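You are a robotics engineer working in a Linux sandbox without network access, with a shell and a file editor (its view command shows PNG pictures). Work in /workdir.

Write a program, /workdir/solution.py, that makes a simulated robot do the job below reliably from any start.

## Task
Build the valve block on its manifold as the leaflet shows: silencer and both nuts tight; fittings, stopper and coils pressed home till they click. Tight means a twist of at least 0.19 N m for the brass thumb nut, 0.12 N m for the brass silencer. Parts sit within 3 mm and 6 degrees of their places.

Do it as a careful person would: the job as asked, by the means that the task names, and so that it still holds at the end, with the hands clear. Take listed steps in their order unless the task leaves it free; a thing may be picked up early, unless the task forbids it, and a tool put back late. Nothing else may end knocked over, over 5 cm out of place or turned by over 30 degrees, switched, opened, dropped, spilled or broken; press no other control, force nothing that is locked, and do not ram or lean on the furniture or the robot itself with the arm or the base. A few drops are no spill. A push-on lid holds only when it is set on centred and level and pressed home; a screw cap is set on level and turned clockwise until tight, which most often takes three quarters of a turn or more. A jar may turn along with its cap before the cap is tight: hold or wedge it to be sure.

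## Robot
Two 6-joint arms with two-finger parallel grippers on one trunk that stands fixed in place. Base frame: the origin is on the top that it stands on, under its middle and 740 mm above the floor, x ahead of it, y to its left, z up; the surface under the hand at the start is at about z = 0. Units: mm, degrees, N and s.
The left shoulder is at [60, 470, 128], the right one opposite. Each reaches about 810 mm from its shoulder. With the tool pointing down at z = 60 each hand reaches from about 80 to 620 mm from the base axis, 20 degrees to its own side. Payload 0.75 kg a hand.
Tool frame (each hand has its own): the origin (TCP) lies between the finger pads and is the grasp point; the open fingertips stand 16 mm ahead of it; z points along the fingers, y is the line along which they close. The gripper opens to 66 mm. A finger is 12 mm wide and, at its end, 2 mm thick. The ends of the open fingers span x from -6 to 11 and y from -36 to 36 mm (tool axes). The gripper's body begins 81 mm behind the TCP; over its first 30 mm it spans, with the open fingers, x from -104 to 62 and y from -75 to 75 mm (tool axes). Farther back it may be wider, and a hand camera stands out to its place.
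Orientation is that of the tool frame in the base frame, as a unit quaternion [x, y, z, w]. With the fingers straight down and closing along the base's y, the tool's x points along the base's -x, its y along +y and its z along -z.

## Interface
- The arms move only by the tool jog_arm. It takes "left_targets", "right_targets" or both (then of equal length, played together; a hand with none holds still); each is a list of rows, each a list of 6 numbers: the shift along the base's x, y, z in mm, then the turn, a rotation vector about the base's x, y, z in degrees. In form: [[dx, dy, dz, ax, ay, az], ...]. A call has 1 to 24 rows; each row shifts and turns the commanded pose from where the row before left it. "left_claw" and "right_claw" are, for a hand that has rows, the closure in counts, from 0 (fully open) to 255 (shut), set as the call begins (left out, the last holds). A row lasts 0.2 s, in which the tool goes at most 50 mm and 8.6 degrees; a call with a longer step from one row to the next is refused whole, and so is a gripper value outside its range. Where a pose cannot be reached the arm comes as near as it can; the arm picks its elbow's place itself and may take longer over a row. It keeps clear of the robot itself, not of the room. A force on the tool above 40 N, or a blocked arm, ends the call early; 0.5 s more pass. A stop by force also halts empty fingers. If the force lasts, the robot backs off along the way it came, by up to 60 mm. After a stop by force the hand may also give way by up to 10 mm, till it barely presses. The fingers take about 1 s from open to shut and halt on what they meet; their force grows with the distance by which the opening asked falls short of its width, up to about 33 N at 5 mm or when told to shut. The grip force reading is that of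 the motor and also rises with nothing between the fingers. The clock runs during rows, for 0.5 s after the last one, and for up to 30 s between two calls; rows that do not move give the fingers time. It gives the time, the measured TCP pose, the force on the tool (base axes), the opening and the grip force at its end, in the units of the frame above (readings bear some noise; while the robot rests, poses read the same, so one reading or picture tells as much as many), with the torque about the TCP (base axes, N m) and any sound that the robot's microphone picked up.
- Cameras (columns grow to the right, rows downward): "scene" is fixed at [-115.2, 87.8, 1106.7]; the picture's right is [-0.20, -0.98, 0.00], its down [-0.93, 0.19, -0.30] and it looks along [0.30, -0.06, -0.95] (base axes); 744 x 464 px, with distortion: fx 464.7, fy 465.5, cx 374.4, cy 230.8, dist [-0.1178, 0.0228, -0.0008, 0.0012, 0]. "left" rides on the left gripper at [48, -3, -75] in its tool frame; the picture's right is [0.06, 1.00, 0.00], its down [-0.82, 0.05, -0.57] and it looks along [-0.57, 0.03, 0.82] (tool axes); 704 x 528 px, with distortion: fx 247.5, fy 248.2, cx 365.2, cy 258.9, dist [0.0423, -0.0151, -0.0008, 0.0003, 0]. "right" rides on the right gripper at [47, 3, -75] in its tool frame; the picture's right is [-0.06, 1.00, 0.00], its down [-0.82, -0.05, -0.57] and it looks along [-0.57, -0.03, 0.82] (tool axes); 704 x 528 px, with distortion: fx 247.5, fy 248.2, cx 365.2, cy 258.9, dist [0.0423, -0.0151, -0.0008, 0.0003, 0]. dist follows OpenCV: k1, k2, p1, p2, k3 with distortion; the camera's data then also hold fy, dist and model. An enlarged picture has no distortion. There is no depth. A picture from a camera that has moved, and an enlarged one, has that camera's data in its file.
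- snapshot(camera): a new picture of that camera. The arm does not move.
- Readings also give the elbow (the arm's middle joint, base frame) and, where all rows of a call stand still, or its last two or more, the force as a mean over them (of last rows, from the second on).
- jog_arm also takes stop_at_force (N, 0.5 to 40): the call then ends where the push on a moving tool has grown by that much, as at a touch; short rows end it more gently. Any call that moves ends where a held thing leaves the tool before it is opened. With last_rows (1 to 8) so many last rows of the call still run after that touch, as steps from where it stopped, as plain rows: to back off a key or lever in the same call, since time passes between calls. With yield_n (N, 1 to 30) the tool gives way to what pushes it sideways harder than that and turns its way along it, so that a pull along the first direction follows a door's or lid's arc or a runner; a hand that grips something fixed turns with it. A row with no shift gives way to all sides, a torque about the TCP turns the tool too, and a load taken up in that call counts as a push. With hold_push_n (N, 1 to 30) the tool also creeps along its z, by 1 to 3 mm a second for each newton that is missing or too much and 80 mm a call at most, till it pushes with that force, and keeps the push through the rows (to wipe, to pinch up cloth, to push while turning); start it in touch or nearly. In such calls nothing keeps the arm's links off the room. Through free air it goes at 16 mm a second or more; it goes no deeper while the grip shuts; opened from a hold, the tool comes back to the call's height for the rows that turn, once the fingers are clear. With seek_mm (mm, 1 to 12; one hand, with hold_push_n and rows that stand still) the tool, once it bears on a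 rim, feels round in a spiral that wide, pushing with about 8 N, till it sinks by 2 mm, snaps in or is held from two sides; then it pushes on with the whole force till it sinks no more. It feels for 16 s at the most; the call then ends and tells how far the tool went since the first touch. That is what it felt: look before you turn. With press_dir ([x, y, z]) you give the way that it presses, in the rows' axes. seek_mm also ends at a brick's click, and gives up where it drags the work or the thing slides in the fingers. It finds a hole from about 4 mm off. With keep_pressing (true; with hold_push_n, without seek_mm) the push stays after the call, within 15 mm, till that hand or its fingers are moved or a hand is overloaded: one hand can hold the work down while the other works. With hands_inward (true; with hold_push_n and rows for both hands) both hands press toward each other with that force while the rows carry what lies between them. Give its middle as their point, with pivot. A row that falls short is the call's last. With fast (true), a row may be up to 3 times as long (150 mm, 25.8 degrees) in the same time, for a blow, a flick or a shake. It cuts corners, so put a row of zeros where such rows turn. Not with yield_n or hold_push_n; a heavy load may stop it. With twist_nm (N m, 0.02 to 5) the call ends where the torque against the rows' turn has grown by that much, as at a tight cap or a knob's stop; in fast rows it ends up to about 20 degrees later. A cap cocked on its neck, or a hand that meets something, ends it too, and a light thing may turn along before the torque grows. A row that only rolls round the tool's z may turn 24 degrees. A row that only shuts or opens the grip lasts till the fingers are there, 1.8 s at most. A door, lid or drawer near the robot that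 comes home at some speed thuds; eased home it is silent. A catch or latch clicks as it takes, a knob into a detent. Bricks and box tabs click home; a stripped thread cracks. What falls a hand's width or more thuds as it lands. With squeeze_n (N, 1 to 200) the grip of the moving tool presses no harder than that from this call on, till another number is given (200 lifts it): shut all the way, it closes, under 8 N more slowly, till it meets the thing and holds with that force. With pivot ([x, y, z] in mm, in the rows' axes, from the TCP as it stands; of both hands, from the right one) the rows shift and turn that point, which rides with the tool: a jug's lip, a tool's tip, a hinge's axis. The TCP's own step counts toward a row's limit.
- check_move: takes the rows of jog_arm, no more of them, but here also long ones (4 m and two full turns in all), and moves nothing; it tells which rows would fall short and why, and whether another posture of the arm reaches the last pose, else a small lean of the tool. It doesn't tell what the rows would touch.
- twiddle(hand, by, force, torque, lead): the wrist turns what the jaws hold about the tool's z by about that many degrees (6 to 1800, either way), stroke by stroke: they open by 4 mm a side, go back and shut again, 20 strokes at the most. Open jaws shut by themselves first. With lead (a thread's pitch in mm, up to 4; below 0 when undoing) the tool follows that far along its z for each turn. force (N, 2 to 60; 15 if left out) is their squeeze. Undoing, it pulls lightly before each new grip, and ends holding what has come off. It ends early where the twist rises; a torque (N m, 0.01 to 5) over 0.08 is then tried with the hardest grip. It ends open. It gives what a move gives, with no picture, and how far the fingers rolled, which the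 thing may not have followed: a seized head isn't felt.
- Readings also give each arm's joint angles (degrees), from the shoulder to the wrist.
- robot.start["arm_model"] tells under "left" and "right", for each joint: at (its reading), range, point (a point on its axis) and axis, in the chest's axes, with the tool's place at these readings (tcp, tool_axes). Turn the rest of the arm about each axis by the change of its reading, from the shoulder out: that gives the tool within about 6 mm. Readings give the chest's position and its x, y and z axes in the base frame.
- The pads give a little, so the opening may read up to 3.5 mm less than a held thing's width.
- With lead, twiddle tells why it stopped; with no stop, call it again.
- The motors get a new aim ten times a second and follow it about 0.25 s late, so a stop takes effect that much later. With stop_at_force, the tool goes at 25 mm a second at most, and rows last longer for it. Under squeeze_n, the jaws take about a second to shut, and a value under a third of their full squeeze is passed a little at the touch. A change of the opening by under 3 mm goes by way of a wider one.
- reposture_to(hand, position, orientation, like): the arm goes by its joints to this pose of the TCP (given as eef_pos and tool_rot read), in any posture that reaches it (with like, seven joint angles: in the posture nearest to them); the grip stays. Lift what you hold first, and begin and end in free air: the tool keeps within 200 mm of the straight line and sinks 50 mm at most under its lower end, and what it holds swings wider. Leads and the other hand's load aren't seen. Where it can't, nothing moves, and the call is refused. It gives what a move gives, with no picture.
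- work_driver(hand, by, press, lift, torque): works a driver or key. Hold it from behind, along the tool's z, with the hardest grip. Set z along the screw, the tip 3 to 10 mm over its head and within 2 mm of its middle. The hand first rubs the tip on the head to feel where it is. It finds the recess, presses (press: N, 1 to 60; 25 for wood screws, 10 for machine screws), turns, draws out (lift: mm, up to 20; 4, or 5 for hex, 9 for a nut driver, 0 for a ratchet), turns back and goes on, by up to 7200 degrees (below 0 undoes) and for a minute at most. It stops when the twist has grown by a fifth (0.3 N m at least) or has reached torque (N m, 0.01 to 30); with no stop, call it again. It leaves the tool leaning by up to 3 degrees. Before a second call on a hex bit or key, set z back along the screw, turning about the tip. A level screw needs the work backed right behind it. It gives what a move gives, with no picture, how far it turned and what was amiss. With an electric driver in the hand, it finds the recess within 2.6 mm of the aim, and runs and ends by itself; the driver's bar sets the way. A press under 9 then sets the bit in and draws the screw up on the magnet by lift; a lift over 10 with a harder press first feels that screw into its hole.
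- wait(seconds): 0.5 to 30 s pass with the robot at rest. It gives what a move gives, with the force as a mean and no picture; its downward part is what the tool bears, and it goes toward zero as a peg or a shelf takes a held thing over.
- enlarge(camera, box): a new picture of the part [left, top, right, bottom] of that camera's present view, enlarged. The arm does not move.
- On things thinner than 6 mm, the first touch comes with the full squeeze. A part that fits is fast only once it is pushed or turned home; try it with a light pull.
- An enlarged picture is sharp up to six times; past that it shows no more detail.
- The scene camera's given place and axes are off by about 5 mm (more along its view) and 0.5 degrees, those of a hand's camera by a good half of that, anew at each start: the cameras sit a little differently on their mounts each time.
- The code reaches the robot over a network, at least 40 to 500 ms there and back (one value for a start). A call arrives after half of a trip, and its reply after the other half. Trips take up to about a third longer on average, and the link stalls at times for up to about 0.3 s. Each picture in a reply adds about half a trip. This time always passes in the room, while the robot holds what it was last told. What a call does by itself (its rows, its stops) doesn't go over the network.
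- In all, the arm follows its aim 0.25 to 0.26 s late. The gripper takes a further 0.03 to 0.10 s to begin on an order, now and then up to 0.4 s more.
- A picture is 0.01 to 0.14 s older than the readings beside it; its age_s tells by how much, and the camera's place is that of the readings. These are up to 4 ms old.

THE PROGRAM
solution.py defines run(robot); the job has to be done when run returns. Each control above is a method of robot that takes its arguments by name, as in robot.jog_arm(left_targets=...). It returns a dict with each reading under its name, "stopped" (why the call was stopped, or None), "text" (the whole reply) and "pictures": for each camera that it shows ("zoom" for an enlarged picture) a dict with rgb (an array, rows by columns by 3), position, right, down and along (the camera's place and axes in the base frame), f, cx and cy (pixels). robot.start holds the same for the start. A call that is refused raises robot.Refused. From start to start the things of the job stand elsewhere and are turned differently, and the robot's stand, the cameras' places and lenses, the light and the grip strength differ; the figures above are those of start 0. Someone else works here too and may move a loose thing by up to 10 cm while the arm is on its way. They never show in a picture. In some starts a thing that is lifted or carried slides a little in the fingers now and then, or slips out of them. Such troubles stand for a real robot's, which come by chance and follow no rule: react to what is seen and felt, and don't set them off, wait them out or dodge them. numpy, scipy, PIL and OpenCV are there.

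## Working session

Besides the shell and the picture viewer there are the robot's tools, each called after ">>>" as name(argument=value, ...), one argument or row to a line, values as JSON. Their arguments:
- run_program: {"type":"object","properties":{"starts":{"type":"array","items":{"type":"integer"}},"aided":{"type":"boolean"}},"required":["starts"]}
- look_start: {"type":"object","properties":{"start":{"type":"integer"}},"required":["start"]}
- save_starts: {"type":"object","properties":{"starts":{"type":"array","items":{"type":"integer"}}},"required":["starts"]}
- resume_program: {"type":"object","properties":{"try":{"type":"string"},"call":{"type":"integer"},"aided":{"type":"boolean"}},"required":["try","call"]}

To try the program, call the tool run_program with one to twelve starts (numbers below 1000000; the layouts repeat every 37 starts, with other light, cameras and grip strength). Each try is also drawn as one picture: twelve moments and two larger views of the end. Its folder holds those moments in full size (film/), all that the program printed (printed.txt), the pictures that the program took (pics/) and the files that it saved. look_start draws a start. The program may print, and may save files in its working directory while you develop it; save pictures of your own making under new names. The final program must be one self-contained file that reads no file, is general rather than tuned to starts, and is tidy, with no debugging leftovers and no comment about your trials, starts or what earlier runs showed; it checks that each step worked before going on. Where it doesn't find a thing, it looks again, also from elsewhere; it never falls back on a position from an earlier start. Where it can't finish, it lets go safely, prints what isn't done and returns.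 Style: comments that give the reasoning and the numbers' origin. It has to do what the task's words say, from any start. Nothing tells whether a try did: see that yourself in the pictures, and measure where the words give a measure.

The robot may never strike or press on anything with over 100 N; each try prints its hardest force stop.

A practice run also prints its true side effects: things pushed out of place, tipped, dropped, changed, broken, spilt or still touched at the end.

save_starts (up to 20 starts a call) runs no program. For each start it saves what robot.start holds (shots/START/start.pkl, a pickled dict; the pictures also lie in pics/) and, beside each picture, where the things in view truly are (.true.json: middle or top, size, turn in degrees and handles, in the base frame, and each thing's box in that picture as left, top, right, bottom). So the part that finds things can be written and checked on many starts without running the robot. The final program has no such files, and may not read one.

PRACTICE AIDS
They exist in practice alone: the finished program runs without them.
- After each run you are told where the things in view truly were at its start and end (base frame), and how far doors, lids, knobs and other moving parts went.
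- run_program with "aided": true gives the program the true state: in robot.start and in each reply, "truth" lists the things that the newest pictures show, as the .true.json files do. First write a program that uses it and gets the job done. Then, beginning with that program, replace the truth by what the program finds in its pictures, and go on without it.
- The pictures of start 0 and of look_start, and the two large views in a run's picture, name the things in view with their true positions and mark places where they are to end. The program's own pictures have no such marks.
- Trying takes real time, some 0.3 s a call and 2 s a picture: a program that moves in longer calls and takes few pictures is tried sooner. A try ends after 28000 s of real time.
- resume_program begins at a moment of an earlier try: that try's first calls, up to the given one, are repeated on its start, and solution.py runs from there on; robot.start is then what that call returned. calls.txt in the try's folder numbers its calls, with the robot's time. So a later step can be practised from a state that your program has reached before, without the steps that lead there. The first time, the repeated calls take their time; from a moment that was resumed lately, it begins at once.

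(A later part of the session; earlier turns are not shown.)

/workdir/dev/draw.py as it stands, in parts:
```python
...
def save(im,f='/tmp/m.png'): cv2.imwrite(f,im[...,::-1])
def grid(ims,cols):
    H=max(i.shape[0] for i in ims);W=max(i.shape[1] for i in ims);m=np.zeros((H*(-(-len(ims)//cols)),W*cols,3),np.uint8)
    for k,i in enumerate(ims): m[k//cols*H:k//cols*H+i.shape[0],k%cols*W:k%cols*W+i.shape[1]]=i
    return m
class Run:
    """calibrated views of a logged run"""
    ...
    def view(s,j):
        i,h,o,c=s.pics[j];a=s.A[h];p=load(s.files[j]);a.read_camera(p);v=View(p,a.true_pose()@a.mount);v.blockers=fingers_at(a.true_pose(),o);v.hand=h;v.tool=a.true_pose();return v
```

View /tmp/m.png

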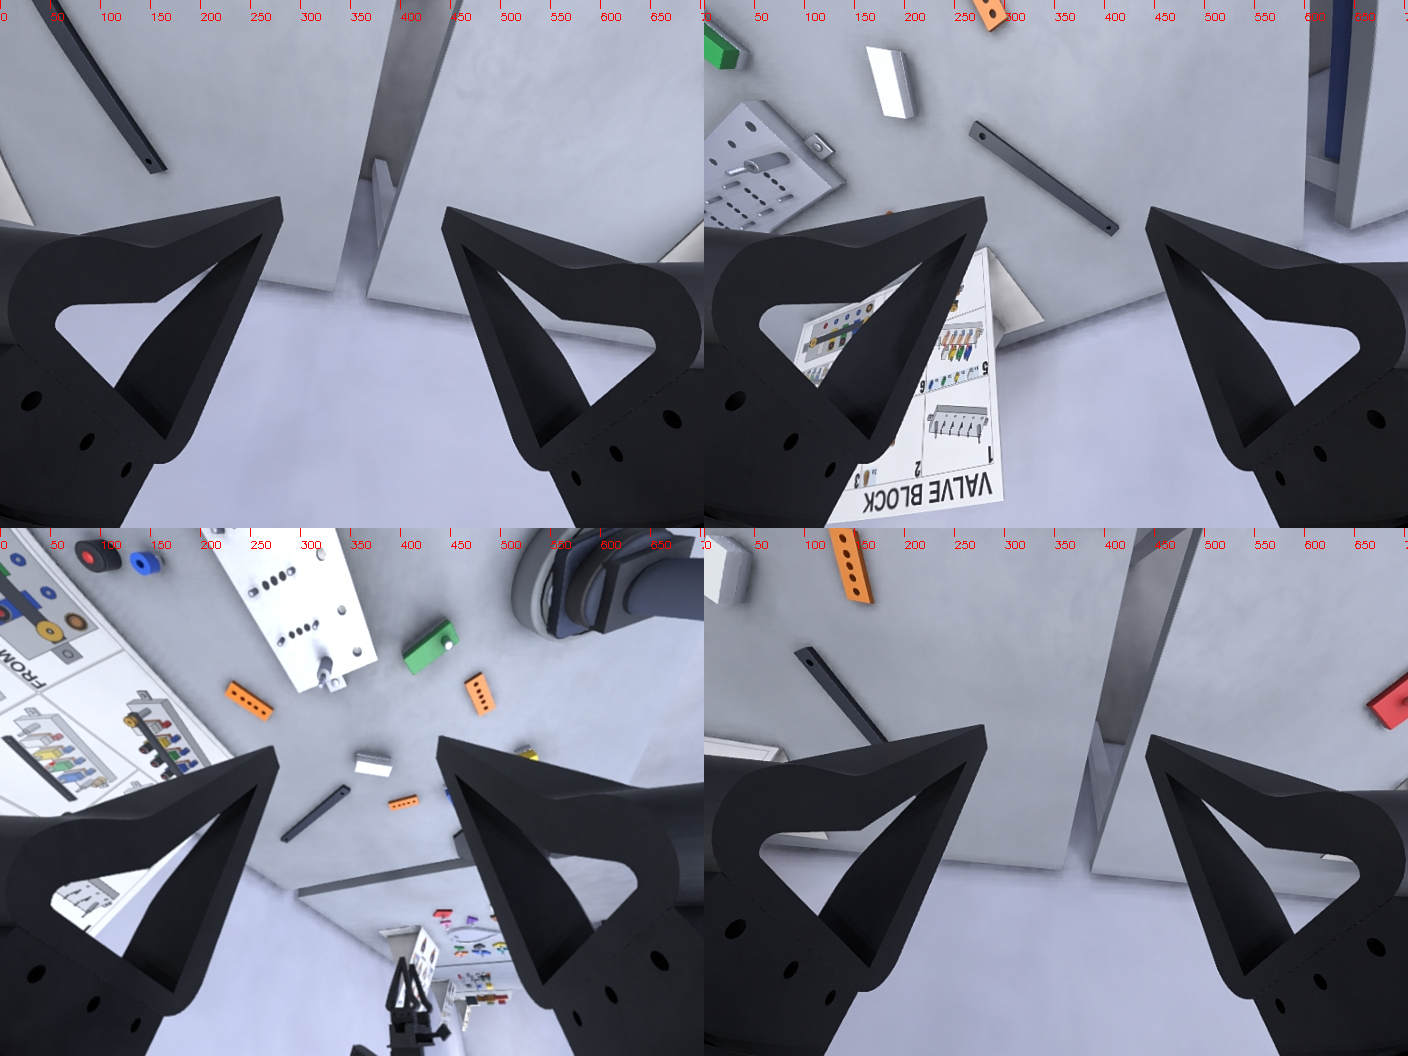

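>>> run_program(
  starts=[1,2,3,4,6,7,8,9,18,26,31,5],
  aided=true,
)

```text
start 1: the program ran to its end; ended at 161 s after 116 calls; force stops 0; side effects: none; picture: runs/016_start1/film.png
truly, at the start (base frame, mm): orange seal plate middle [105.0, -90.0, 4.0], turned -147.0 degrees; orange seal plate middle [378.0, 60.0, 4.0], turned 33.0 degrees; orange seal plate middle [296.0, 321.0, 4.0], turned -149.0 degrees; orange seal plate middle [494.0, 224.0, 4.0], turned -150.0 degrees; blue valve middle [172.0, 379.0, 23.0], turned 55.0 degrees; green valve middle [370.0, 212.0, 23.0], turned -2.0 degrees; yellow valve middle [218.0, 146.0, 23.0], turned -71.0 degrees; white blanking block middle [255.0, 72.0, 14.0], turned 99.0 degrees; clamping strap middle [428.0, 220.0, 5.0], turned -91.0 degrees; black coil middle [394.0, -100.0, 13.0], turned 124.0 degrees; black coil middle [155.0, -324.0, 13.0], turned -154.0 degrees; black coil middle [108.0, -324.0, 13.0], turned 164.0 degrees; brass thumb nut middle [198.0, -92.0, 9.0], turned -8.0 degrees; brass thumb nut middle [338.0, -291.0, 9.0], turned 14.0 degrees; blue air fitting middle [343.0, -353.0, 16.0], turned -42.0 degrees; blue air fitting middle [173.0, -53.0, 16.0], turned -169.0 degrees
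truly, at the end (base frame, mm): orange seal plate middle [105.0, -90.0, 4.0], turned -147.0 degrees; orange seal plate middle [378.0, 60.0, 4.0], turned 33.0 degrees; orange seal plate middle [296.0, 321.0, 4.0], turned -149.0 degrees; orange seal plate middle [494.0, 224.0, 4.0], turned -150.0 degrees; blue valve middle [172.0, 379.0, 23.0], turned 55.0 degrees; green valve middle [370.0, 212.0, 23.0], turned -2.0 degrees; yellow valve middle [218.0, 146.0, 23.0], turned -71.0 degrees; white blanking block middle [255.0, 72.0, 14.0], turned 99.0 degrees; clamping strap middle [428.0, 220.0, 5.0], turned -91.0 degrees; black coil middle [394.0, -100.0, 13.0], turned 124.0 degrees; black coil middle [155.0, -324.0, 13.0], turned -154.0 degrees; black coil middle [108.0, -324.0, 13.0], turned 164.0 degrees; brass thumb nut middle [198.0, -92.0, 9.0], turned -8.0 degrees; brass thumb nut middle [338.0, -291.0, 9.0], turned 14.0 degrees; blue air fitting middle [343.0, -353.0, 16.0], turned -42.0 degrees; blue air fitting middle [173.0, -53.0, 16.0], turned -169.0 degrees
False t 38 160 cpu 28 {'coil': -1, 'blue valve': 1}

start 2: the program ran to its end; ended at 213 s after 169 calls; force stops 0; side effects: none; picture: runs/016_start2/film.png
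truly, at the start (base frame, mm): orange seal plate middle [576.0, 248.0, 4.0], turned -9.0 degrees; orange seal plate middle [258.0, 192.0, 4.0], turned 18.0 degrees; orange seal plate middle [193.0, 325.0, 4.0], turned -84.0 degrees; orange seal plate middle [159.0, 107.0, 4.0], turned -23.0 degrees; blue valve middle [144.0, 0.0, 23.0], turned 138.0 degrees; green valve middle [426.0, 87.0, 23.0], turned -147.0 degrees; yellow valve middle [291.0, 294.0, 23.0], turned 96.0 degrees; white blanking block middle [97.0, 272.0, 14.0], turned -105.0 degrees; clamping strap middle [425.0, 261.0, 5.0], turned -92.0 degrees; black coil middle [291.0, -237.0, 13.0], turned 161.0 degrees; black coil middle [425.0, -166.0, 13.0], turned 175.0 degrees; black coil middle [384.0, -302.0, 13.0], turned 169.0 degrees; brass thumb nut middle [391.0, -9.0, 9.0], turned 88.0 degrees; brass thumb nut middle [190.0, -128.0, 9.0], turned -85.0 degrees; blue air fitting middle [402.0, -413.0, 16.0], turned -162.0 degrees; blue air fitting middle [356.0, -197.0, 16.0], turned 68.0 degrees
truly, at the end (base frame, mm): orange seal plate middle [576.0, 248.0, 4.0], turned -9.0 degrees; orange seal plate middle [258.0, 192.0, 4.0], turned 18.0 degrees; orange seal plate middle [193.0, 325.0, 4.0], turned -84.0 degrees; orange seal plate middle [159.0, 107.0, 4.0], turned -23.0 degrees; blue valve middle [144.0, 0.0, 23.0], turned 138.0 degrees; green valve middle [426.0, 87.0, 23.0], turned -147.0 degrees; yellow valve middle [291.0, 294.0, 23.0], turned 96.0 degrees; white blanking block middle [97.0, 272.0, 14.0], turned -105.0 degrees; clamping strap middle [425.0, 261.0, 5.0], turned -92.0 degrees; black coil middle [291.0, -237.0, 13.0], turned 161.0 degrees; black coil middle [425.0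, -166.0, 13.0], turned 175.0 degrees; black coil middle [384.0, -302.0, 13.0], turned 169.0 degrees; brass thumb nut middle [391.0, -9.0, 9.0], turned 88.0 degrees; brass thumb nut middle [190.0, -128.0, 9.0], turned -85.0 degrees; blue air fitting middle [402.0, -413.0, 16.0], turned -162.0 degrees; blue air fitting middle [356.0, -197.0, 16.0], turned 68.0 degrees
False t 43 205 cpu 42 {'silencer': 1, 'stopper': 1, 'rack': 1}

start 3: the program ran to its end; ended at 112 s after 88 calls; force stops 0; side effects: none; picture: runs/016_start3/film.png
truly, at the start (base frame, mm): orange seal plate middle [179.0, -2.0, 4.0], turned -66.0 degrees; orange seal plate middle [421.0, 30.0, 4.0], turned 72.0 degrees; orange seal plate middle [58.0, 321.0, 4.0], turned 100.0 degrees; orange seal plate middle [92.0, 51.0, 4.0], turned -119.0 degrees; blue valve middle [209.0, 266.0, 23.0], turned 46.0 degrees; green valve middle [285.0, 291.0, 23.0], turned 36.0 degrees; yellow valve middle [322.0, 163.0, 23.0], turned 19.0 degrees; white blanking block middle [230.0, 84.0, 14.0], turned -57.0 degrees; clamping strap middle [419.0, 212.0, 5.0], turned -80.0 degrees; black coil middle [330.0, -328.0, 13.0], turned -18.0 degrees; black coil middle [385.0, -385.0, 13.0], turned 73.0 degrees; black coil middle [88.0, -147.0, 13.0], turned -170.0 degrees; brass thumb nut middle [424.0, -161.0, 9.0], turned -9.0 degrees; brass thumb nut middle [155.0, -136.0, 9.0], turned 105.0 degrees; blue air fitting middle [421.0, -45.0, 16.0], turned -85.0 degrees; blue air fitting middle [186.0, -74.0, 16.0], turned -115.0 degrees
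truly, at the end (base frame, mm): orange seal plate middle [179.0, -2.0, 4.0], turned -66.0 degrees; orange seal plate middle [421.0, 30.0, 4.0], turned 72.0 degrees; orange seal plate middle [58.0, 321.0, 4.0], turned 100.0 degrees; orange seal plate middle [92.0, 51.0, 4.0], turned -119.0 degrees; blue valve middle [209.0, 266.0, 23.0], turned 46.0 degrees; green valve middle [285.0, 291.0, 23.0], turned 36.0 degrees; yellow valve middle [322.0, 163.0, 23.0], turned 19.0 degrees; white blanking block middle [230.0, 84.0, 14.0], turned -57.0 degrees; clamping strap middle [419.0, 212.0, 5.0], turned -80.0 degrees; black coil middle [330.0, -328.0, 13.0], turned -18.0 degrees; black coil middle [385.0, -385.0, 13.0], turned 73.0 degrees; black coil middle [88.0, -147.0, 13.0], turned -170.0 degrees; brass thumb nut middle [424.0, -161.0, 9.0], turned -9.0 degrees; brass thumb nut middle [155.0, -136.0, 9.0], turned 105.0 degrees; blue air fitting middle [421.0, -45.0, 16.0], turned -85.0 degrees; blue air fitting middle [186.0, -74.0, 16.0], turned -115.0 degrees
True t 39 111 cpu 24 {}

start 4: the program ran to its end; ended at 140 s after 103 calls; force stops 0; side effects: none; picture: runs/016_start4/film.png
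truly, at the start (base frame, mm): orange seal plate middle [184.0, 88.0, 4.0], turned 114.0 degrees; orange seal plate middle [88.0, 336.0, 4.0], turned 10.0 degrees; orange seal plate middle [170.0, -17.0, 4.0], turned 145.0 degrees; orange seal plate middle [188.0, 226.0, 4.0], turned -17.0 degrees; blue valve middle [312.0, 189.0, 23.0], turned -52.0 degrees; green valve middle [410.0, 6.0, 23.0], turned -25.0 degrees; yellow valve middle [81.0, 41.0, 23.0], turned 1.0 degrees; white blanking block middle [311.0, 276.0, 14.0], turned 64.0 degrees; clamping strap middle [463.0, 367.0, 5.0], turned -111.0 degrees; black coil middle [288.0, -260.0, 13.0], turned 152.0 degrees; black coil middle [102.0, -327.0, 13.0], turned -58.0 degrees; black coil middle [403.0, -248.0, 13.0], turned 92.0 degrees; brass thumb nut middle [440.0, -134.0, 9.0], turned -141.0 degrees; brass thumb nut middle [318.0, -510.0, 9.0], turned -167.0 degrees; blue air fitting middle [192.0, -174.0, 16.0], turned -167.0 degrees; blue air fitting middle [359.0, -281.0, 16.0], turned 169.0 degrees
truly, at the end (base frame, mm): orange seal plate middle [184.0, 88.0, 4.0], turned 114.0 degrees; orange seal plate middle [88.0, 336.0, 4.0], turned 10.0 degrees; orange seal plate middle [170.0, -17.0, 4.0], turned 145.0 degrees; orange seal plate middle [188.0, 226.0, 4.0], turned -17.0 degrees; blue valve middle [312.0, 189.0, 23.0], turned -52.0 degrees; green valve middle [410.0, 6.0, 23.0], turned -25.0 degrees; yellow valve middle [81.0, 41.0, 23.0], turned 1.0 degrees; white blanking block middle [311.0, 276.0, 14.0], turned 64.0 degrees; clamping strap middle [463.0, 367.0, 5.0], turned -111.0 degrees; black coil middle [288.0, -260.0, 13.0], turned 152.0 degrees; black coil middle [102.0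, -327.0, 13.0], turned -58.0 degrees; black coil middle [403.0, -248.0, 13.0], turned 92.0 degrees; brass thumb nut middle [440.0, -134.0, 9.0], turned -141.0 degrees; brass thumb nut middle [318.0, -510.0, 9.0], turned -167.0 degrees; blue air fitting middle [192.0, -174.0, 16.0], turned -167.0 degrees; blue air fitting middle [359.0, -281.0, 16.0], turned 169.0 degrees
True t 40 139 cpu 25 {}

start 6: the program ran to its end; ended at 150 s after 86 calls; force stops 0; side effects: none; picture: runs/016_start6/film.png
truly, at the start (base frame, mm): orange seal plate middle [203.0, 65.0, 4.0], turned -38.0 degrees; orange seal plate middle [198.0, 279.0, 4.0], turned -158.0 degrees; orange seal plate middle [291.0, 302.0, 4.0], turned 9.0 degrees; orange seal plate middle [281.0, 181.0, 4.0], turned 24.0 degrees; blue valve middle [377.0, 140.0, 23.0], turned -131.0 degrees; green valve middle [170.0, -62.0, 23.0], turned -155.0 degrees; yellow valve middle [221.0, 401.0, 23.0], turned -29.0 degrees; white blanking block middle [382.0, -79.0, 14.0], turned 119.0 degrees; clamping strap middle [383.0, 376.0, 5.0], turned -176.0 degrees; black coil middle [370.0, -216.0, 13.0], turned -116.0 degrees; black coil middle [399.0, -145.0, 13.0], turned 148.0 degrees; black coil middle [166.0, -309.0, 13.0], turned 86.0 degrees; brass thumb nut middle [444.0, 52.0, 9.0], turned 168.0 degrees; brass thumb nut middle [482.0, -375.0, 9.0], turned 66.0 degrees; blue air fitting middle [112.0, -21.0, 16.0], turned -14.0 degrees; blue air fitting middle [352.0, -256.0, 16.0], turned -109.0 degrees
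truly, at the end (base frame, mm): orange seal plate middle [203.0, 65.0, 4.0], turned -38.0 degrees; orange seal plate middle [198.0, 279.0, 4.0], turned -158.0 degrees; orange seal plate middle [291.0, 302.0, 4.0], turned 9.0 degrees; orange seal plate middle [281.0, 181.0, 4.0], turned 24.0 degrees; blue valve middle [377.0, 140.0, 23.0], turned -131.0 degrees; green valve middle [170.0, -62.0, 23.0], turned -155.0 degrees; yellow valve middle [221.0, 401.0, 23.0], turned -29.0 degrees; white blanking block middle [382.0, -79.0, 14.0], turned 119.0 degrees; clamping strap middle [383.0, 376.0, 5.0], turned -176.0 degrees; black coil middle [370.0, -216.0, 13.0], turned -116.0 degrees; black coil middle [399.0, -145.0, 13.0], turned 148.0 degrees; black coil middle [166.0, -309.0, 13.0], turned 86.0 degrees; brass thumb nut middle [444.0, 52.0, 9.0], turned 168.0 degrees; brass thumb nut middle [482.0, -375.0, 9.0], turned 66.0 degrees; blue air fitting middle [112.0, -21.0, 16.0], turned -14.0 degrees; blue air fitting middle [352.0, -256.0, 16.0], turned -109.0 degrees
True t 43 148 cpu 21 {}

start 7: the program ran to its end; ended at 186 s after 139 calls; force stops 0; side effects: none; picture: runs/016_start7/film.png
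truly, at the start (base frame, mm): orange seal plate middle [127.0, 280.0, 4.0], turned -59.0 degrees; orange seal plate middle [228.0, 378.0, 4.0], turned -142.0 degrees; orange seal plate middle [328.0, 9.0, 4.0], turned -54.0 degrees; orange seal plate middle [49.0, 182.0, 4.0], turned 63.0 degrees; blue valve middle [284.0, 255.0, 23.0], turned -78.0 degrees; green valve middle [130.0, 78.0, 23.0], turned -110.0 degrees; yellow valve middle [274.0, 461.0, 23.0], turned 141.0 degrees; white blanking block middle [265.0, 171.0, 14.0], turned -100.0 degrees; clamping strap middle [394.0, 70.0, 5.0], turned -94.0 degrees; black coil middle [69.0, -61.0, 13.0], turned -45.0 degrees; black coil middle [66.0, -323.0, 13.0], turned -4.0 degrees; black coil middle [305.0, -361.0, 13.0], turned -143.0 degrees; brass thumb nut middle [175.0, -1.0, 9.0], turned 170.0 degrees; brass thumb nut middle [536.0, -235.0, 9.0], turned -88.0 degrees; blue air fitting middle [452.0, -202.0, 16.0], turned 58.0 degrees; blue air fitting middle [363.0, -195.0, 16.0], turned 63.0 degrees
truly, at the end (base frame, mm): orange seal plate middle [127.0, 280.0, 4.0], turned -59.0 degrees; orange seal plate middle [228.0, 378.0, 4.0], turned -142.0 degrees; orange seal plate middle [328.0, 9.0, 4.0], turned -54.0 degrees; orange seal plate middle [49.0, 182.0, 4.0], turned 63.0 degrees; blue valve middle [284.0, 255.0, 23.0], turned -78.0 degrees; green valve middle [130.0, 78.0, 23.0], turned -110.0 degrees; yellow valve middle [274.0, 461.0, 23.0], turned 141.0 degrees; white blanking block middle [265.0, 171.0, 14.0], turned -100.0 degrees; clamping strap middle [394.0, 70.0, 5.0], turned -94.0 degrees; black coil middle [69.0, -61.0, 13.0], turned -45.0 degrees; black coil middle [66.0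, -323.0, 13.0], turned -4.0 degrees; black coil middle [305.0, -361.0, 13.0], turned -143.0 degrees; brass thumb nut middle [175.0, -1.0, 9.0], turned 170.0 degrees; brass thumb nut middle [536.0, -235.0, 9.0], turned -88.0 degrees; blue air fitting middle [452.0, -202.0, 16.0], turned 58.0 degrees; blue air fitting middle [363.0, -195.0, 16.0], turned 63.0 degrees
False t 45 182 cpu 32 {'rack': 1}

start 8: the program ran to its end; ended at 159 s after 123 calls; force stops 0; side effects: none; picture: runs/016_start8/film.png
truly, at the start (base frame, mm): orange seal plate middle [381.0, 405.0, 4.0], turned 114.0 degrees; orange seal plate middle [280.0, 341.0, 4.0], turned -137.0 degrees; orange seal plate middle [249.0, 212.0, 4.0], turned 17.0 degrees; orange seal plate middle [486.0, 372.0, 4.0], turned -26.0 degrees; blue valve middle [178.0, 35.0, 23.0], turned 68.0 degrees; green valve middle [196.0, 217.0, 23.0], turned 171.0 degrees; yellow valve middle [419.0, 56.0, 23.0], turned 106.0 degrees; white blanking block middle [437.0, -48.0, 14.0], turned 132.0 degrees; clamping strap middle [398.0, 217.0, 5.0], turned -96.0 degrees; black coil middle [231.0, 121.0, 13.0], turned -168.0 degrees; black coil middle [404.0, -108.0, 13.0], turned -61.0 degrees; black coil middle [347.0, -160.0, 13.0], turned -136.0 degrees; brass thumb nut middle [357.0, -377.0, 9.0], turned -32.0 degrees; brass thumb nut middle [291.0, -177.0, 9.0], turned 80.0 degrees; blue air fitting middle [370.0, -289.0, 16.0], turned -41.0 degrees; blue air fitting middle [416.0, 10.0, 16.0], turned -85.0 degrees
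truly, at the end (base frame, mm): orange seal plate middle [381.0, 405.0, 4.0], turned 114.0 degrees; orange seal plate middle [280.0, 341.0, 4.0], turned -137.0 degrees; orange seal plate middle [249.0, 212.0, 4.0], turned 17.0 degrees; orange seal plate middle [486.0, 372.0, 4.0], turned -26.0 degrees; blue valve middle [178.0, 35.0, 23.0], turned 68.0 degrees; green valve middle [196.0, 217.0, 23.0], turned 171.0 degrees; yellow valve middle [419.0, 56.0, 23.0], turned 106.0 degrees; white blanking block middle [437.0, -48.0, 14.0], turned 132.0 degrees; clamping strap middle [398.0, 217.0, 5.0], turned -96.0 degrees; black coil middle [231.0, 121.0, 13.0], turned -168.0 degrees; black coil middle [404.0, -108.0, 13.0], turned -61.0 degrees; black coil middle [347.0, -160.0, 13.0], turned -136.0 degrees; brass thumb nut middle [357.0, -377.0, 9.0], turned -32.0 degrees; brass thumb nut middle [291.0, -177.0, 9.0], turned 80.0 degrees; blue air fitting middle [370.0, -289.0, 16.0], turned -41.0 degrees; blue air fitting middle [416.0, 10.0, 16.0], turned -85.0 degrees
True t 40 158 cpu 31 {'coil': -1}

start 9: the program ran to its end; ended at 207 s after 139 calls; force stops 0; side effects: none; picture: runs/016_start9/film.png
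truly, at the start (base frame, mm): orange seal plate middle [444.0, 246.0, 4.0], turned -94.0 degrees; orange seal plate middle [394.0, 318.0, 4.0], turned 87.0 degrees; orange seal plate middle [199.0, -24.0, 4.0], turned 102.0 degrees; blue valve middle [501.0, -130.0, 23.0], turned 15.0 degrees; green valve middle [479.0, -22.0, 23.0], turned -161.0 degrees; yellow valve middle [258.0, 105.0, 23.0], turned 15.0 degrees; white blanking block middle [386.0, 168.0, 14.0], turned -154.0 degrees; clamping strap middle [238.0, 329.0, 5.0], turned -26.0 degrees; black coil middle [198.0, -439.0, 13.0], turned 18.0 degrees; black coil middle [248.0, -221.0, 13.0], turned 135.0 degrees; black coil middle [403.0, -294.0, 13.0], turned 3.0 degrees; brass thumb nut middle [492.0, -302.0, 9.0], turned -64.0 degrees; brass thumb nut middle [446.0, -192.0, 9.0], turned 112.0 degrees; blue air fitting middle [340.0, -306.0, 16.0], turned -149.0 degrees; blue air fitting middle [608.0, -313.0, 16.0], turned -82.0 degrees; blue air fitting middle [346.0, -256.0, 22.0], turned 97.0 degrees
truly, at the end (base frame, mm): orange seal plate middle [444.0, 246.0, 4.0], turned -94.0 degrees; orange seal plate middle [394.0, 318.0, 4.0], turned 87.0 degrees; orange seal plate middle [114.0, 73.0, 4.0], turned -13.0 degrees; blue valve middle [501.0, -130.0, 23.0], turned 15.0 degrees; green valve middle [479.0, -22.0, 23.0], turned -161.0 degrees; yellow valve middle [258.0, 105.0, 23.0], turned 15.0 degrees; white blanking block middle [386.0, 168.0, 14.0], turned -154.0 degrees; clamping strap middle [238.0, 329.0, 5.0], turned -26.0 degrees; black coil middle [198.0, -439.0, 13.0], turned 18.0 degrees; black coil middle [248.0, -221.0, 13.0], turned 135.0 degrees; black coil middle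 [403.0, -294.0, 13.0], turned 3.0 degrees; brass thumb nut middle [492.0, -302.0, 9.0], turned -64.0 degrees; brass thumb nut middle [446.0, -192.0, 9.0], turned 112.0 degrees; blue air fitting middle [340.0, -306.0, 16.0], turned -149.0 degrees; blue air fitting middle [608.0, -313.0, 16.0], turned -82.0 degrees; blue air fitting middle [346.0, -256.0, 22.0], turned 97.0 degrees
False t 45 201 cpu 34 {'stopper': 1}

start 18: the program ran to its end; ended at 167 s after 118 calls; force stops 0; side effects: none; picture: runs/016_start18/film.png
truly, at the start (base frame, mm): orange seal plate middle [155.0, -43.0, 4.0], turned 179.0 degrees; orange seal plate middle [177.0, 375.0, 4.0], turned -40.0 degrees; orange seal plate middle [363.0, 205.0, 4.0], turned -60.0 degrees; orange seal plate middle [291.0, 422.0, 4.0], turned -5.0 degrees; blue valve middle [453.0, 269.0, 23.0], turned -64.0 degrees; green valve middle [357.0, 518.0, 23.0], turned 9.0 degrees; yellow valve middle [281.0, 336.0, 23.0], turned 63.0 degrees; white blanking block middle [129.0, 138.0, 14.0], turned 41.0 degrees; clamping strap middle [416.0, -8.0, 5.0], turned -120.0 degrees; black coil middle [390.0, -202.0, 13.0], turned 9.0 degrees; black coil middle [347.0, -203.0, 13.0], turned 63.0 degrees; black coil middle [104.0, -132.0, 13.0], turned -114.0 degrees; brass thumb nut middle [379.0, 127.0, 9.0], turned 64.0 degrees; brass thumb nut middle [355.0, -352.0, 9.0], turned 27.0 degrees; blue air fitting middle [459.0, -239.0, 16.0], turned 158.0 degrees; blue air fitting middle [189.0, -111.0, 16.0], turned -46.0 degrees
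truly, at the end (base frame, mm): orange seal plate middle [155.0, -43.0, 4.0], turned 179.0 degrees; orange seal plate middle [177.0, 375.0, 4.0], turned -40.0 degrees; orange seal plate middle [363.0, 205.0, 4.0], turned -60.0 degrees; orange seal plate middle [291.0, 422.0, 4.0], turned -5.0 degrees; blue valve middle [453.0, 269.0, 23.0], turned -64.0 degrees; green valve middle [357.0, 518.0, 23.0], turned 9.0 degrees; yellow valve middle [281.0, 336.0, 23.0], turned 63.0 degrees; white blanking block middle [129.0, 138.0, 14.0], turned 41.0 degrees; clamping strap middle [416.0, -8.0, 5.0], turned -120.0 degrees; black coil middle [390.0, -202.0, 13.0], turned 9.0 degrees; black coil middle [347.0, -203.0, 13.0], turned 63.0 degrees; black coil middle [104.0, -132.0, 13.0], turned -114.0 degrees; brass thumb nut middle [379.0, 127.0, 9.0], turned 64.0 degrees; brass thumb nut middle [355.0, -352.0, 9.0], turned 27.0 degrees; blue air fitting middle [459.0, -239.0, 16.0], turned 158.0 degrees; blue air fitting middle [189.0, -111.0, 16.0], turned -46.0 degrees
False t 40 167 cpu 27 {'stopper': 1}

start 26: the program ran to its end; ended at 155 s after 107 calls; force stops 0; side effects: none; picture: runs/016_start26/film.png
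truly, at the start (base frame, mm): orange seal plate middle [411.0, 187.0, 4.0], turned 99.0 degrees; orange seal plate middle [435.0, 286.0, 4.0], turned 29.0 degrees; orange seal plate middle [100.0, 175.0, 4.0], turned 17.0 degrees; orange seal plate middle [160.0, 258.0, 4.0], turned -169.0 degrees; blue valve middle [269.0, 205.0, 23.0], turned 22.0 degrees; green valve middle [378.0, 358.0, 23.0], turned -85.0 degrees; yellow valve middle [247.0, 308.0, 23.0], turned 108.0 degrees; white blanking block middle [120.0, 73.0, 14.0], turned -65.0 degrees; clamping strap middle [474.0, 438.0, 5.0], turned -20.0 degrees; black coil middle [107.0, -188.0, 13.0], turned -155.0 degrees; black coil middle [318.0, -172.0, 13.0], turned -51.0 degrees; black coil middle [358.0, -82.0, 13.0], turned -139.0 degrees; brass thumb nut middle [378.0, -224.0, 9.0], turned 30.0 degrees; brass thumb nut middle [77.0, -325.0, 9.0], turned -62.0 degrees; blue air fitting middle [423.0, -163.0, 16.0], turned 27.0 degrees; blue air fitting middle [315.0, -124.0, 16.0], turned 63.0 degrees
truly, at the end (base frame, mm): orange seal plate middle [411.0, 187.0, 4.0], turned 99.0 degrees; orange seal plate middle [435.0, 286.0, 4.0], turned 29.0 degrees; orange seal plate middle [100.0, 175.0, 4.0], turned 17.0 degrees; orange seal plate middle [160.0, 258.0, 4.0], turned -169.0 degrees; blue valve middle [269.0, 205.0, 23.0], turned 22.0 degrees; green valve middle [378.0, 358.0, 23.0], turned -85.0 degrees; yellow valve middle [247.0, 308.0, 23.0], turned 108.0 degrees; white blanking block middle [120.0, 73.0, 14.0], turned -65.0 degrees; clamping strap middle [474.0, 438.0, 5.0], turned -20.0 degrees; black coil middle [107.0, -188.0, 13.0], turned -155.0 degrees; black coil middle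 [318.0, -172.0, 13.0], turned -51.0 degrees; black coil middle [358.0, -82.0, 13.0], turned -139.0 degrees; brass thumb nut middle [77.0, -325.0, 9.0], turned -62.0 degrees; blue air fitting middle [423.0, -163.0, 16.0], turned 27.0 degrees; blue air fitting middle [315.0, -124.0, 16.0], turned 63.0 degrees; blue air fitting middle [280.0, -283.0, 16.0], turned 103.0 degrees
True t 42 152 cpu 25 {}

start 31: the program ran to its end; ended at 194 s after 130 calls; force stops 0; side effects: none; picture: runs/016_start31/film.png
truly, at the start (base frame, mm): orange seal plate middle [170.0, -284.0, 4.0], turned 5.0 degrees; orange seal plate middle [85.0, 97.0, 4.0], turned -165.0 degrees; orange seal plate middle [373.0, -8.0, 4.0], turned -154.0 degrees; orange seal plate middle [235.0, 269.0, 4.0], turned -90.0 degrees; blue valve middle [140.0, 277.0, 23.0], turned -168.0 degrees; green valve middle [138.0, 10.0, 23.0], turned 106.0 degrees; yellow valve middle [23.0, 242.0, 23.0], turned 11.0 degrees; white blanking block middle [254.0, 146.0, 14.0], turned -124.0 degrees; clamping strap middle [422.0, 240.0, 5.0], turned -154.0 degrees; black coil middle [385.0, -230.0, 13.0], turned -77.0 degrees; black coil middle [401.0, -171.0, 13.0], turned 147.0 degrees; black coil middle [298.0, -581.0, 13.0], turned -21.0 degrees; brass thumb nut middle [122.0, -163.0, 9.0], turned -122.0 degrees; brass thumb nut middle [22.0, -263.0, 9.0], turned 65.0 degrees; blue air fitting middle [359.0, -149.0, 16.0], turned 160.0 degrees; blue air fitting middle [298.0, -387.0, 8.0], turned 93.0 degrees
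truly, at the end (base frame, mm): orange seal plate middle [170.0, -284.0, 4.0], turned 5.0 degrees; orange seal plate middle [85.0, 97.0, 4.0], turned -165.0 degrees; orange seal plate middle [373.0, -8.0, 4.0], turned -154.0 degrees; orange seal plate middle [235.0, 269.0, 4.0], turned -90.0 degrees; blue valve middle [140.0, 277.0, 23.0], turned -168.0 degrees; green valve middle [138.0, 10.0, 23.0], turned 106.0 degrees; yellow valve middle [23.0, 242.0, 23.0], turned 11.0 degrees; white blanking block middle [254.0, 146.0, 14.0], turned -124.0 degrees; clamping strap middle [422.0, 240.0, 5.0], turned -154.0 degrees; black coil middle [385.0, -230.0, 13.0], turned -77.0 degrees; black coil middle [401.0, -171.0, 13.0], turned 147.0 degrees; black coil middle [298.0, -581.0, 13.0], turned -21.0 degrees; brass thumb nut middle [122.0, -163.0, 9.0], turned -122.0 degrees; brass thumb nut middle [22.0, -263.0, 9.0], turned 65.0 degrees; blue air fitting middle [359.0, -149.0, 16.0], turned 160.0 degrees; blue air fitting middle [298.0, -387.0, 8.0], turned 93.0 degrees
False t 45 191 cpu 33 {'stopper': 1, 'strap': 1}

start 5: the program ran to its end; ended at 164 s after 98 calls; force stops 0; side effects: none; picture: runs/016_start5/film.png
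truly, at the start (base frame, mm): orange seal plate middle [371.0, 115.0, 4.0], turned 173.0 degrees; orange seal plate middle [218.0, -30.0, 4.0], turned -178.0 degrees; orange seal plate middle [368.0, 327.0, 4.0], turned 91.0 degrees; blue valve middle [291.0, 197.0, 23.0], turned 68.0 degrees; green valve middle [638.0, 156.0, 23.0], turned 55.0 degrees; yellow valve middle [175.0, 57.0, 23.0], turned -5.0 degrees; white blanking block middle [259.0, 279.0, 14.0], turned -144.0 degrees; clamping strap middle [490.0, 157.0, 5.0], turned 91.0 degrees; black coil middle [242.0, -226.0, 13.0], turned -50.0 degrees; black coil middle [396.0, -302.0, 13.0], turned -118.0 degrees; black coil middle [121.0, -246.0, 13.0], turned 16.0 degrees; brass thumb nut middle [477.0, -181.0, 9.0], turned 73.0 degrees; brass thumb nut middle [495.0, -284.0, 9.0], turned -118.0 degrees; blue air fitting middle [219.0, -160.0, 16.0], turned -129.0 degrees; blue air fitting middle [362.0, -406.0, 16.0], turned 61.0 degrees; blue air fitting middle [260.0, -152.0, 16.0], turned 1.0 degrees
truly, at the end (base frame, mm): orange seal plate middle [371.0, 115.0, 4.0], turned 173.0 degrees; orange seal plate middle [218.0, -30.0, 4.0], turned -178.0 degrees; orange seal plate middle [132.0, 261.0, 4.0], turned -147.0 degrees; orange seal plate middle [368.0, 327.0, 4.0], turned 91.0 degrees; blue valve middle [291.0, 197.0, 23.0], turned 68.0 degrees; green valve middle [638.0, 156.0, 23.0], turned 55.0 degrees; white blanking block middle [259.0, 279.0, 14.0], turned -144.0 degrees; clamping strap middle [490.0, 157.0, 5.0], turned 91.0 degrees; black coil middle [242.0, -226.0, 13.0], turned -50.0 degrees; black coil middle [396.0, -302.0, 13.0], turned -118.0 degrees; black coil middle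 [121.0, -246.0, 13.0], turned 16.0 degrees; brass thumb nut middle [477.0, -181.0, 9.0], turned 73.0 degrees; brass thumb nut middle [495.0, -284.0, 9.0], turned -118.0 degrees; blue air fitting middle [219.0, -160.0, 16.0], turned -129.0 degrees; blue air fitting middle [362.0, -406.0, 16.0], turned 61.0 degrees; blue air fitting middle [260.0, -152.0, 16.0], turned 1.0 degrees
True t 46 161 cpu 25 {}
```

```bash
cd /workdir/runs && for s in 1 2 7 9 18 31 8; do echo "== $s"; grep -h "leaflet" 016_start$s/notes.txt | cut -c1-90; grep "blob.*None" 016_start$s/notes.txt | awk '{print $1,$5,$6,$7,$8,$9,$10}' | tr -d '\n' | sed 's/ *15\.*\]/]/g; s/None//g; s/\. /,/g' | cut -c1-900; echo; done
```

```text
== 1
c35 t72 cpu6 leaflet 1.00 98 0 @(503.8 -72.9 8.0 h5 t30)
c52 black [236,58.] 8.03 c53 black [ 185,-198.] 6.38c54 orange [200,147.] 19.09 c61 black [420,304.] 11.62 c62 blue [266,619.] 25.77 c63 green [365,212.] 33.89 c64 black [245,169.] 9.59 c66 black [284,97.] 5.62 c71 black [284,92.] 5.46 c73 blue [468,601.] 103.47 c74 black [587,603.] 82.94 c77 blue [174,377.] 26.17 c80 black [ 179,-214.] 6.15c82 black [ 211,-110.] 7.09c87 black [387,228.] 4.52 c88 black [386,210.] 4.61 c89 black [320,74.] 5.62 c90 black [356,47.] 3.87 c91 blue [507,601.] 83.74 c92 black [257,26.] 4.36 c93 black [563,607.] 133.08 c98 black [196,369.] 10.43 c99 black [177,396.] 20.08 c100 blue [167,378.] 28.19 c101 black [565,598.] 14.44 c104 black [ 350,-301.] 9.49c107 blue [162,374.] 32.36 c111 black [ -61,-419.] 21.20c115 black [171,402.] 12.97 c116 blue [166,375.] 31.18 

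== 2
c34 t79 cpu6 leaflet 0.87 126 0 @(518.5 -134.1 6.4 h4 t30)
c37 black [ 232,-297.] 5.14c38 red [ 170,-283.] 8.46c39 black [ 232,-353.] 41.07c40 black [ 232,-259.] 5.26c41 black [ 233,-221.] 4.43c44 black [ 33,-172.] 5.91c45 black [ 306,-116.] 5.52c53 black [160,-11.] 23.59 c55 black [305,84.] 6.61 c57 black [438,54.] 7.00 c59 white [513,159.] 44.30 c65 orange [281,292.] 18.73 c66 orange [218,326.] 16.41 c70 white [607,133.] 121.23 c71 black [708,140.] 17.36 c74 orange [214,330.] 19.69 c75 orange [281,290.] 20.93 c76 black [303,71.] 7.00 c77 black [266,72.] 3.96 c78 black [305,21.] 5.23 c81 black [ 229,-394.] 12.00c82 black [ 231,-373.] 6.66c83 black [ 231,-335.] 4.65c84 black [ 231,-297.] 4.84c85 red [ 169,-282.] 10.73c86 black [ 231,-259.] 5.11c87 black [ 232,-221.] 5.61c89 orange [ 491,-340.] 18.19c93 orange [277,289.] 18.13 c96 black [ 231,-373.] 5.61c97 black [ 231,-336.] 4.28c98 black [ 231,-298.] 4.65c99 black [ 231,-259.] 4.91c100 orange [

== 7
c34 t81 cpu6 leaflet 0.97 114 0 @(484.6 39.7 7.2 h2 t30)
c37 black [ 191,-335.] 59.20c38 black [ 207,-271.] 3.90c39 black [ 189,-259.] 5.36c40 black [ 189,-221.] 5.05c42 black [ 122,-141.] 4.47c44 orange [ 16,-230.] 18.38c52 black [193,-23.] 7.15 c54 black [321,49.] 6.14 c55 red [326,64.] 10.33 c56 black [ 188,-207.] 18.46c57 black [170,60.] 10.08 c65 black [291,449.] 18.04 c69 black [272,188.] 5.25 c70 black [290,184.] 3.85 c72 black [321,77.] 8.81 c73 black [217,63.] 4.67 c74 red [321,54.] 20.15 c75 orange [335,1.] 31.94 c78 black [ 187,-372.] 6.13c79 black [ 187,-334.] 4.73c80 black [ 187,-296.] 5.00c81 black [ 187,-258.] 5.28c82 black [ 187,-220.] 5.46c84 black [191,-25.] 14.41 c87 orange [ 40,181.] 12.69c91 orange [ 539,-259.] 6.47c92 black [ 552,-259.] 7.33c93 black [684,-81.] 146.99 c96 black [281,114.] 3.13 c97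 black [320,77.] 4.69 c98 black [330,71.] 4.21 c100 black [688,263.] 27.30 c101 blue [447,627.] 15.58 c102 black [231,34.] 3.42

== 9
c36 t82 cpu6 leaflet 1.00 106 0 @(559.7 -74.1 9.1 h-1 t30)
c39 red [ 174,-272.] 8.65c42 black [ 202,-435.] 13.40c46 orange [ 518,-223.] 17.67c51 blue [ 346,-271.] 3.99c57 black [403,128.] 8.76 c66 black [285,313.] 75.49 c67 black [327,559.] 97.13 c68 orange [269,61.] 2.49 c71 black [315,293.] 39.65 c73 black [415,534.] 59.83 c74 blue [458,551.] 118.99 c75 black [469,569.] 122.64 c76 orange [120,48.] 3.90 c77 black [549,533.] 19.03 c80 black [269,314.] 86.14 c81 black [157,370.] 4.94 c82 blue [456,553.] 147.35 c83 black [445,571.] 125.19 c86 black [492,544.] 47.99 c87 blue [443,564.] 56.82 c88 blue [539,563.] 22.83 c89 black [554,554.] 162.06 c90 black [232,559.] 110.81 c91 black [182,499.] 13.70 c94 black [ 416,-310.] 3.00c95 orange [ 520,-228.] 21.13c96 black [ 203,-443.] 19.99c99 black [ 370,-254.] 5.87c100 blue [ 334,-261.] 1.58c105 red [ 176,-271.] 12.24c108 orange [399,304.] 26.53 c109 blue [311,565.] 2.82 c110 blue [338,565.] 15.11 c111 or

== 18
c34 t75 cpu6 leaflet 1.00 95 0 @(504.2 22.0 8.8 h1 t30)
c37 black [ 231,-331.] 23.27c38 black [ 238,-291.] 5.52c40 black [ 243,-254.] 4.73c41 black [ 250,-216.] 5.24c43 black [ 256,-179.] 4.73c49 blue [ 468,-235.] 14.91c50 black [306,-59.] 6.14 c57 black [ 182,-235.] 5.03c58 black [ 194,-236.] 7.19c59 black [ 241,-224.] 73.73c62 orange [306,331.] 23.06 c63 black [-50,411.] 16.42 c76 black [360,483.] 3.47 c80 blue [430,253.] 11.27 c81 orange [391,207.] 3.44 c82 black [397,136.] 4.05 c83 orange [378,110.] 2.15 c86 red [ 16,-130.] 10.84c89 red [ 16,-129.] 13.09c90 orange [154,359.] 3.53 c91 orange [175,383.] 17.00 c92 orange [269,370.] 4.38 c95 red [ 16,-129.] 13.06c101 black [ 369,-363.] 6.43c102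 orange [ 366,-357.] 8.87c103 orange [ 355,-351.] 3.39c106 black [ 245,-260.] 95.52c107 black [ 236,-292.] 4.79c112 black [306,-64.] 5.86 c115 black [ 23,-138.] 2.78c116 red [ 15,-124.] 12.77

== 31
c35 t81 cpu6 leaflet 1.00 97 0 @(456.9 -111.0 9.1 h-2 t30)
c39 black [ 249,-413.] 96.34c43 orange [ 36,-257.] 12.28c51 black [154,-3.] 25.03 c53 red [ 77,-131.] 12.76c57 black [464,243.] 76.04 c58 orange [ 30,246.] 39.13c61 black [155,-7.] 5.45 c62 red [ 78,-132.] 10.67c63 black [258,121.] 5.20 c65 orange [ 28,231.] 26.32c66 orange [252,254.] 20.97 c71 black [472,259.] 65.52 c72 blue [537,546.] 29.47 c73 blue [267,546.] 88.29 c74 black [243,556.] 99.55 c75 black [596,555.] 73.00 c78 black [451,548.] 67.77 c79 blue [481,568.] 81.32 c80 black [537,561.] 129.44 c81 blue [274,569.] 83.25 c82 black [217,561.] 134.33 c87 black [ 125,-259.] 5.42c89 black [ 88,-143.] 3.38c90 red [ 78,-127.] 14.97c93 black [ 42,248.] 4.97c94 black [265,563.] 104.27 c102 blue [484,556.] 81.59 c103 black [519,558.] 125.86 c104 orange [362,6.] 12.33 c105 black [276,23.] 3.53 c106 black [673,32.] 85.57 c109 red [ 75,-133.] 16.84c110 orange [ 34,271.] 2.36c111 orange [ 18,277

== 8
c34 t75 cpu5 leaflet 0.77 121 0 @(497.7 148.9 8.6 h-1 t30)
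c39 black [ 249,-320.] 5.52c40 black [ 249,-331.] 4.15c41 black [ 234,-280.] 5.21c42 black [ 234,-242.] 4.79c43 black [ 233,-203.] 4.48c51 black [405,35.] 8.29 c53 orange [ 553,-103.] 13.94c55 white [ 606,-104.] 133.41c58 white [ 286,-168.] 6.54c59 black [ 232,-204.] 4.65c60 black [ 232,-166.] 4.55c61 black [ 249,-253.] 14.47c63 white [ 495,-126.] 5.12c64 red [513,-96.] 4.18 c65 black [209,22.] 5.79 c66 black [192,14.] 5.90 c67 orange [ 541,-116.] 11.69c68 black [173,21.] 8.08 c69 black [541,-93.] 12.16 c70 blue [175,41.] 35.71 c71 black [385,106.] 11.33 c74 black [206,20.] 4.41 c75 black [172,25.] 19.11 c76 blue [176,39.] 33.03 c78 orange [251,189.] 18.27 c79 red [ 516,-101.] 5.95c80 white [ 518,-148.] 24.07c81 black [549,-99.] 23.54 c82 orange [ 549,-132.] 13.24c84 orange [590,-83.] 3.27 c85 white [ 587,-124.] 62.67c86 orange [294,319.] 16.40 c87 white [ 646,-109.] 6.67c88 blue [ 643,-
```

```bash
cd /workdir/dev && cat > pic.py <<'EOF'
# pic.py scale cols run:c,c,c run:c ...   pictures by call number (the last picture at or before it)
from draw import *
import sys
sc,cols=float(sys.argv[1]),int(sys.argv[2]);ims=[]
for spec in sys.argv[3:]:
    r,cs=spec.split(':');R=Run(r)
    for c in cs.split(','):
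        if '-' in c: a,b=map(int,c.split('-'));js=[j for j,p in enumerate(R.pics) if a<=p[0]<=b]
        else: js=[max(j for j,p in enumerate(R.pics) if p[0]<=int(c))]
        for j in js:
            im=cv2.resize(R.view(j).rgb,None,fx=sc,fy=sc,interpolation=cv2.INTER_AREA);cv2.putText(im,'%s c%d'%(r[4:].replace('start','s'),R.pics[j][0]),(3,16),0,.55,(255,0,0),2);ims.append(im)
save(grid(ims,cols))
EOF
python3 pic.py .45 5 016_start1:54,77,100,107,116 016_start2:38,39,85,89,59 016_start7:37,55,74 016_start9:39,105 016_start18:86,95,116 016_start31:53,90,57,71 016_start8:55,70,76
cd ../runs; grep -h -B3 "c100 .*blob\|c107 .*blob\|c116 .*blob" 016_start1/notes.txt | grep try| cut -c1-110|head -8;  grep -h "^c38 \|^c85 \|^c89 " 016_start2/notes.txt| cut -c1-110; grep -h "^c86 \|^c95 " 016_start18/notes.txt| cut -c1-110; grep -h "^c53 \|^c57 \|^c71 " 016_start31/notes.txt| cut -c1-110
```

```text
c100 t136 cpu26   try fitting 0.77 0.38 1.00 True @(204.4 358.7 6.4 h150 t87)
c100 t136 cpu26   try blue valve 0.42 0.05 1.00 True @(149.4 346.5 37.7 h-153 t157)
c100 t136 cpu26   try fitting 0.69 0.28 0.53 True @(130.9 398.3 5.7 h-48 t84)
c107 t144 cpu27   try blue valve 0.74 0.13 1.00 True @(159.8 350.1 37.5 h50 t157)
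c107 t144 cpu27   try fitting 0.77 0.27 0.56 True @(123.6 394.5 7.2 h-55 t89)
c107 t144 cpu27   try fitting 0.76 0.09 1.00 True @(160.1 346.6 32.1 h180 t180)
c116 t160 cpu28   try blue valve 0.61 0.22 0.64 True @(169.9 434.9 27.6 h-108 t90)
c116 t160 cpu28   try blue valve 0.69 0.07 0.99 True @(172.3 342.0 37.8 h74 t157)
c38 t84 cpu7   try stopper 0.86 0.37 1.00 False @(169.4 -282.2 27.8 h-180 t180)
c38 t84 cpu7   try stopper 0.80 0.41 1.00 False @(171.1 -282.7 0.1 h-0 t0)
c38 t84 cpu7 blob red [ 170. -283.   15.] 8.46 None
c85 t131 cpu21   try stopper 0.86 0.43 1.00 False @(169.5 -279.3 28.0 h180 t180)
c85 t131 cpu21   try stopper 0.82 0.34 1.00 False @(170.5 -282.9 -0.1 h0 t0)
c85 t131 cpu21   try stopper 0.66 0.24 1.00 False @(163.2 -259.3 6.3 h-73 t83)
c85 t131 cpu21   try stopper 0.68 0.43 1.00 False @(174.4 -296.9 10.3 h106 t101)
c85 t131 cpu21 blob red [ 169. -282.   15.] 10.73 None
c89 t131 cpu22   try thumb nut 0.65 0.29 0.92 True @(498.5 -339.9 0.1 h0 t0)
c89 t131 cpu22   try thumb nut 0.66 0.23 0.98 True @(501.4 -348.3 12.0 h137 t86)
c89 t131 cpu22   try thumb nut 0.66 0.23 0.87 True @(499.0 -328.0 12.8 h-105 t89)
c89 t131 cpu22   try silencer 0.66 0.81 0.64 True @(495.5 -339.6 -0.8 h0 t0)
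c89 t131 cpu22   try thumb nut 0.65 0.24 0.86 True @(504.7 -337.9 18.0 h180 t180)
c89 t131 cpu22   try silencer 0.55 0.23 0.94 True @(513.3 -334.7 10.9 h-165 t88)
c89 t131 cpu22 blob orange [ 491. -340.   15.] 18.19 None
c86 t127 cpu20   try stopper 0.84 0.32 1.00 False @(18.0 -127.7 -0.1 h0 t0)
c86 t127 cpu20   try stopper 0.87 0.27 1.00 False @(15.3 -131.2 27.8 h-180 t180)
c86 t127 cpu20   try stopper 0.63 0.22 1.00 False @(21.5 -111.7 7.9 h-108 t91)
c86 t127 cpu20   try stopper 0.52 0.24 1.00 False @(4.5 -142.5 8.7 h38 t94)
c86 t127 cpu20 blob red [  16. -130.   15.] 10.84 None
c95 t138 cpu22   try stopper 0.84 0.33 1.00 False @(17.4 -128.3 -0.1 h0 t0)
c95 t138 cpu22   try stopper 0.83 0.39 1.00 False @(13.6 -131.5 28.0 h180 t180)
c95 t138 cpu22   try stopper 0.75 0.46 1.00 False @(27.4 -120.1 9.8 h-141 t99)
c95 t138 cpu22   try stopper 0.67 0.16 1.00 False @(-2.6 -145.4 8.5 h43 t93)
c95 t138 cpu22 blob red [  16. -129.   15.] 13.06 None
c53 t100 cpu13   try stopper 0.83 0.36 1.00 False @(77.7 -129.8 -0.1 h-0 t0)
c53 t100 cpu13   try stopper 0.85 0.44 1.00 False @(73.4 -132.3 28.1 h180 t180)
c53 t100 cpu13   try stopper 0.76 0.50 1.00 False @(90.4 -128.1 10.0 h-166 t100)
c53 t100 cpu13   try stopper 0.74 0.41 1.00 False @(54.1 -137.7 5.5 h18 t80)
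c53 t100 cpu13 blob red [  77. -131.   15.] 12.76 None
c57 t100 cpu15   try rack 0.40 0.12 0.98 True @(453.1 234.1 0.0 h131 t0)
c57 t100 cpu15 blob black [464. 243.  15.] 76.04 None
c71 t125 cpu18   try strap 0.64 0.62 0.00 False @(464.9 257.5 0.1 h116 t0)
c71 t125 cpu18   try strap 0.56 0.36 0.00 False @(454.5 251.4 9.0 h116 t90)
c71 t125 cpu18   try strap 0.58 0.37 0.00 False @(450.0 260.3 8.9 h-64 t90)
c71 t125 cpu18   try rack 0.41 0.29 0.00 False @(453.6 242.0 -0.0 h115 t0)
c71 t125 cpu18 blob black [472. 259.  15.] 65.52 None
```

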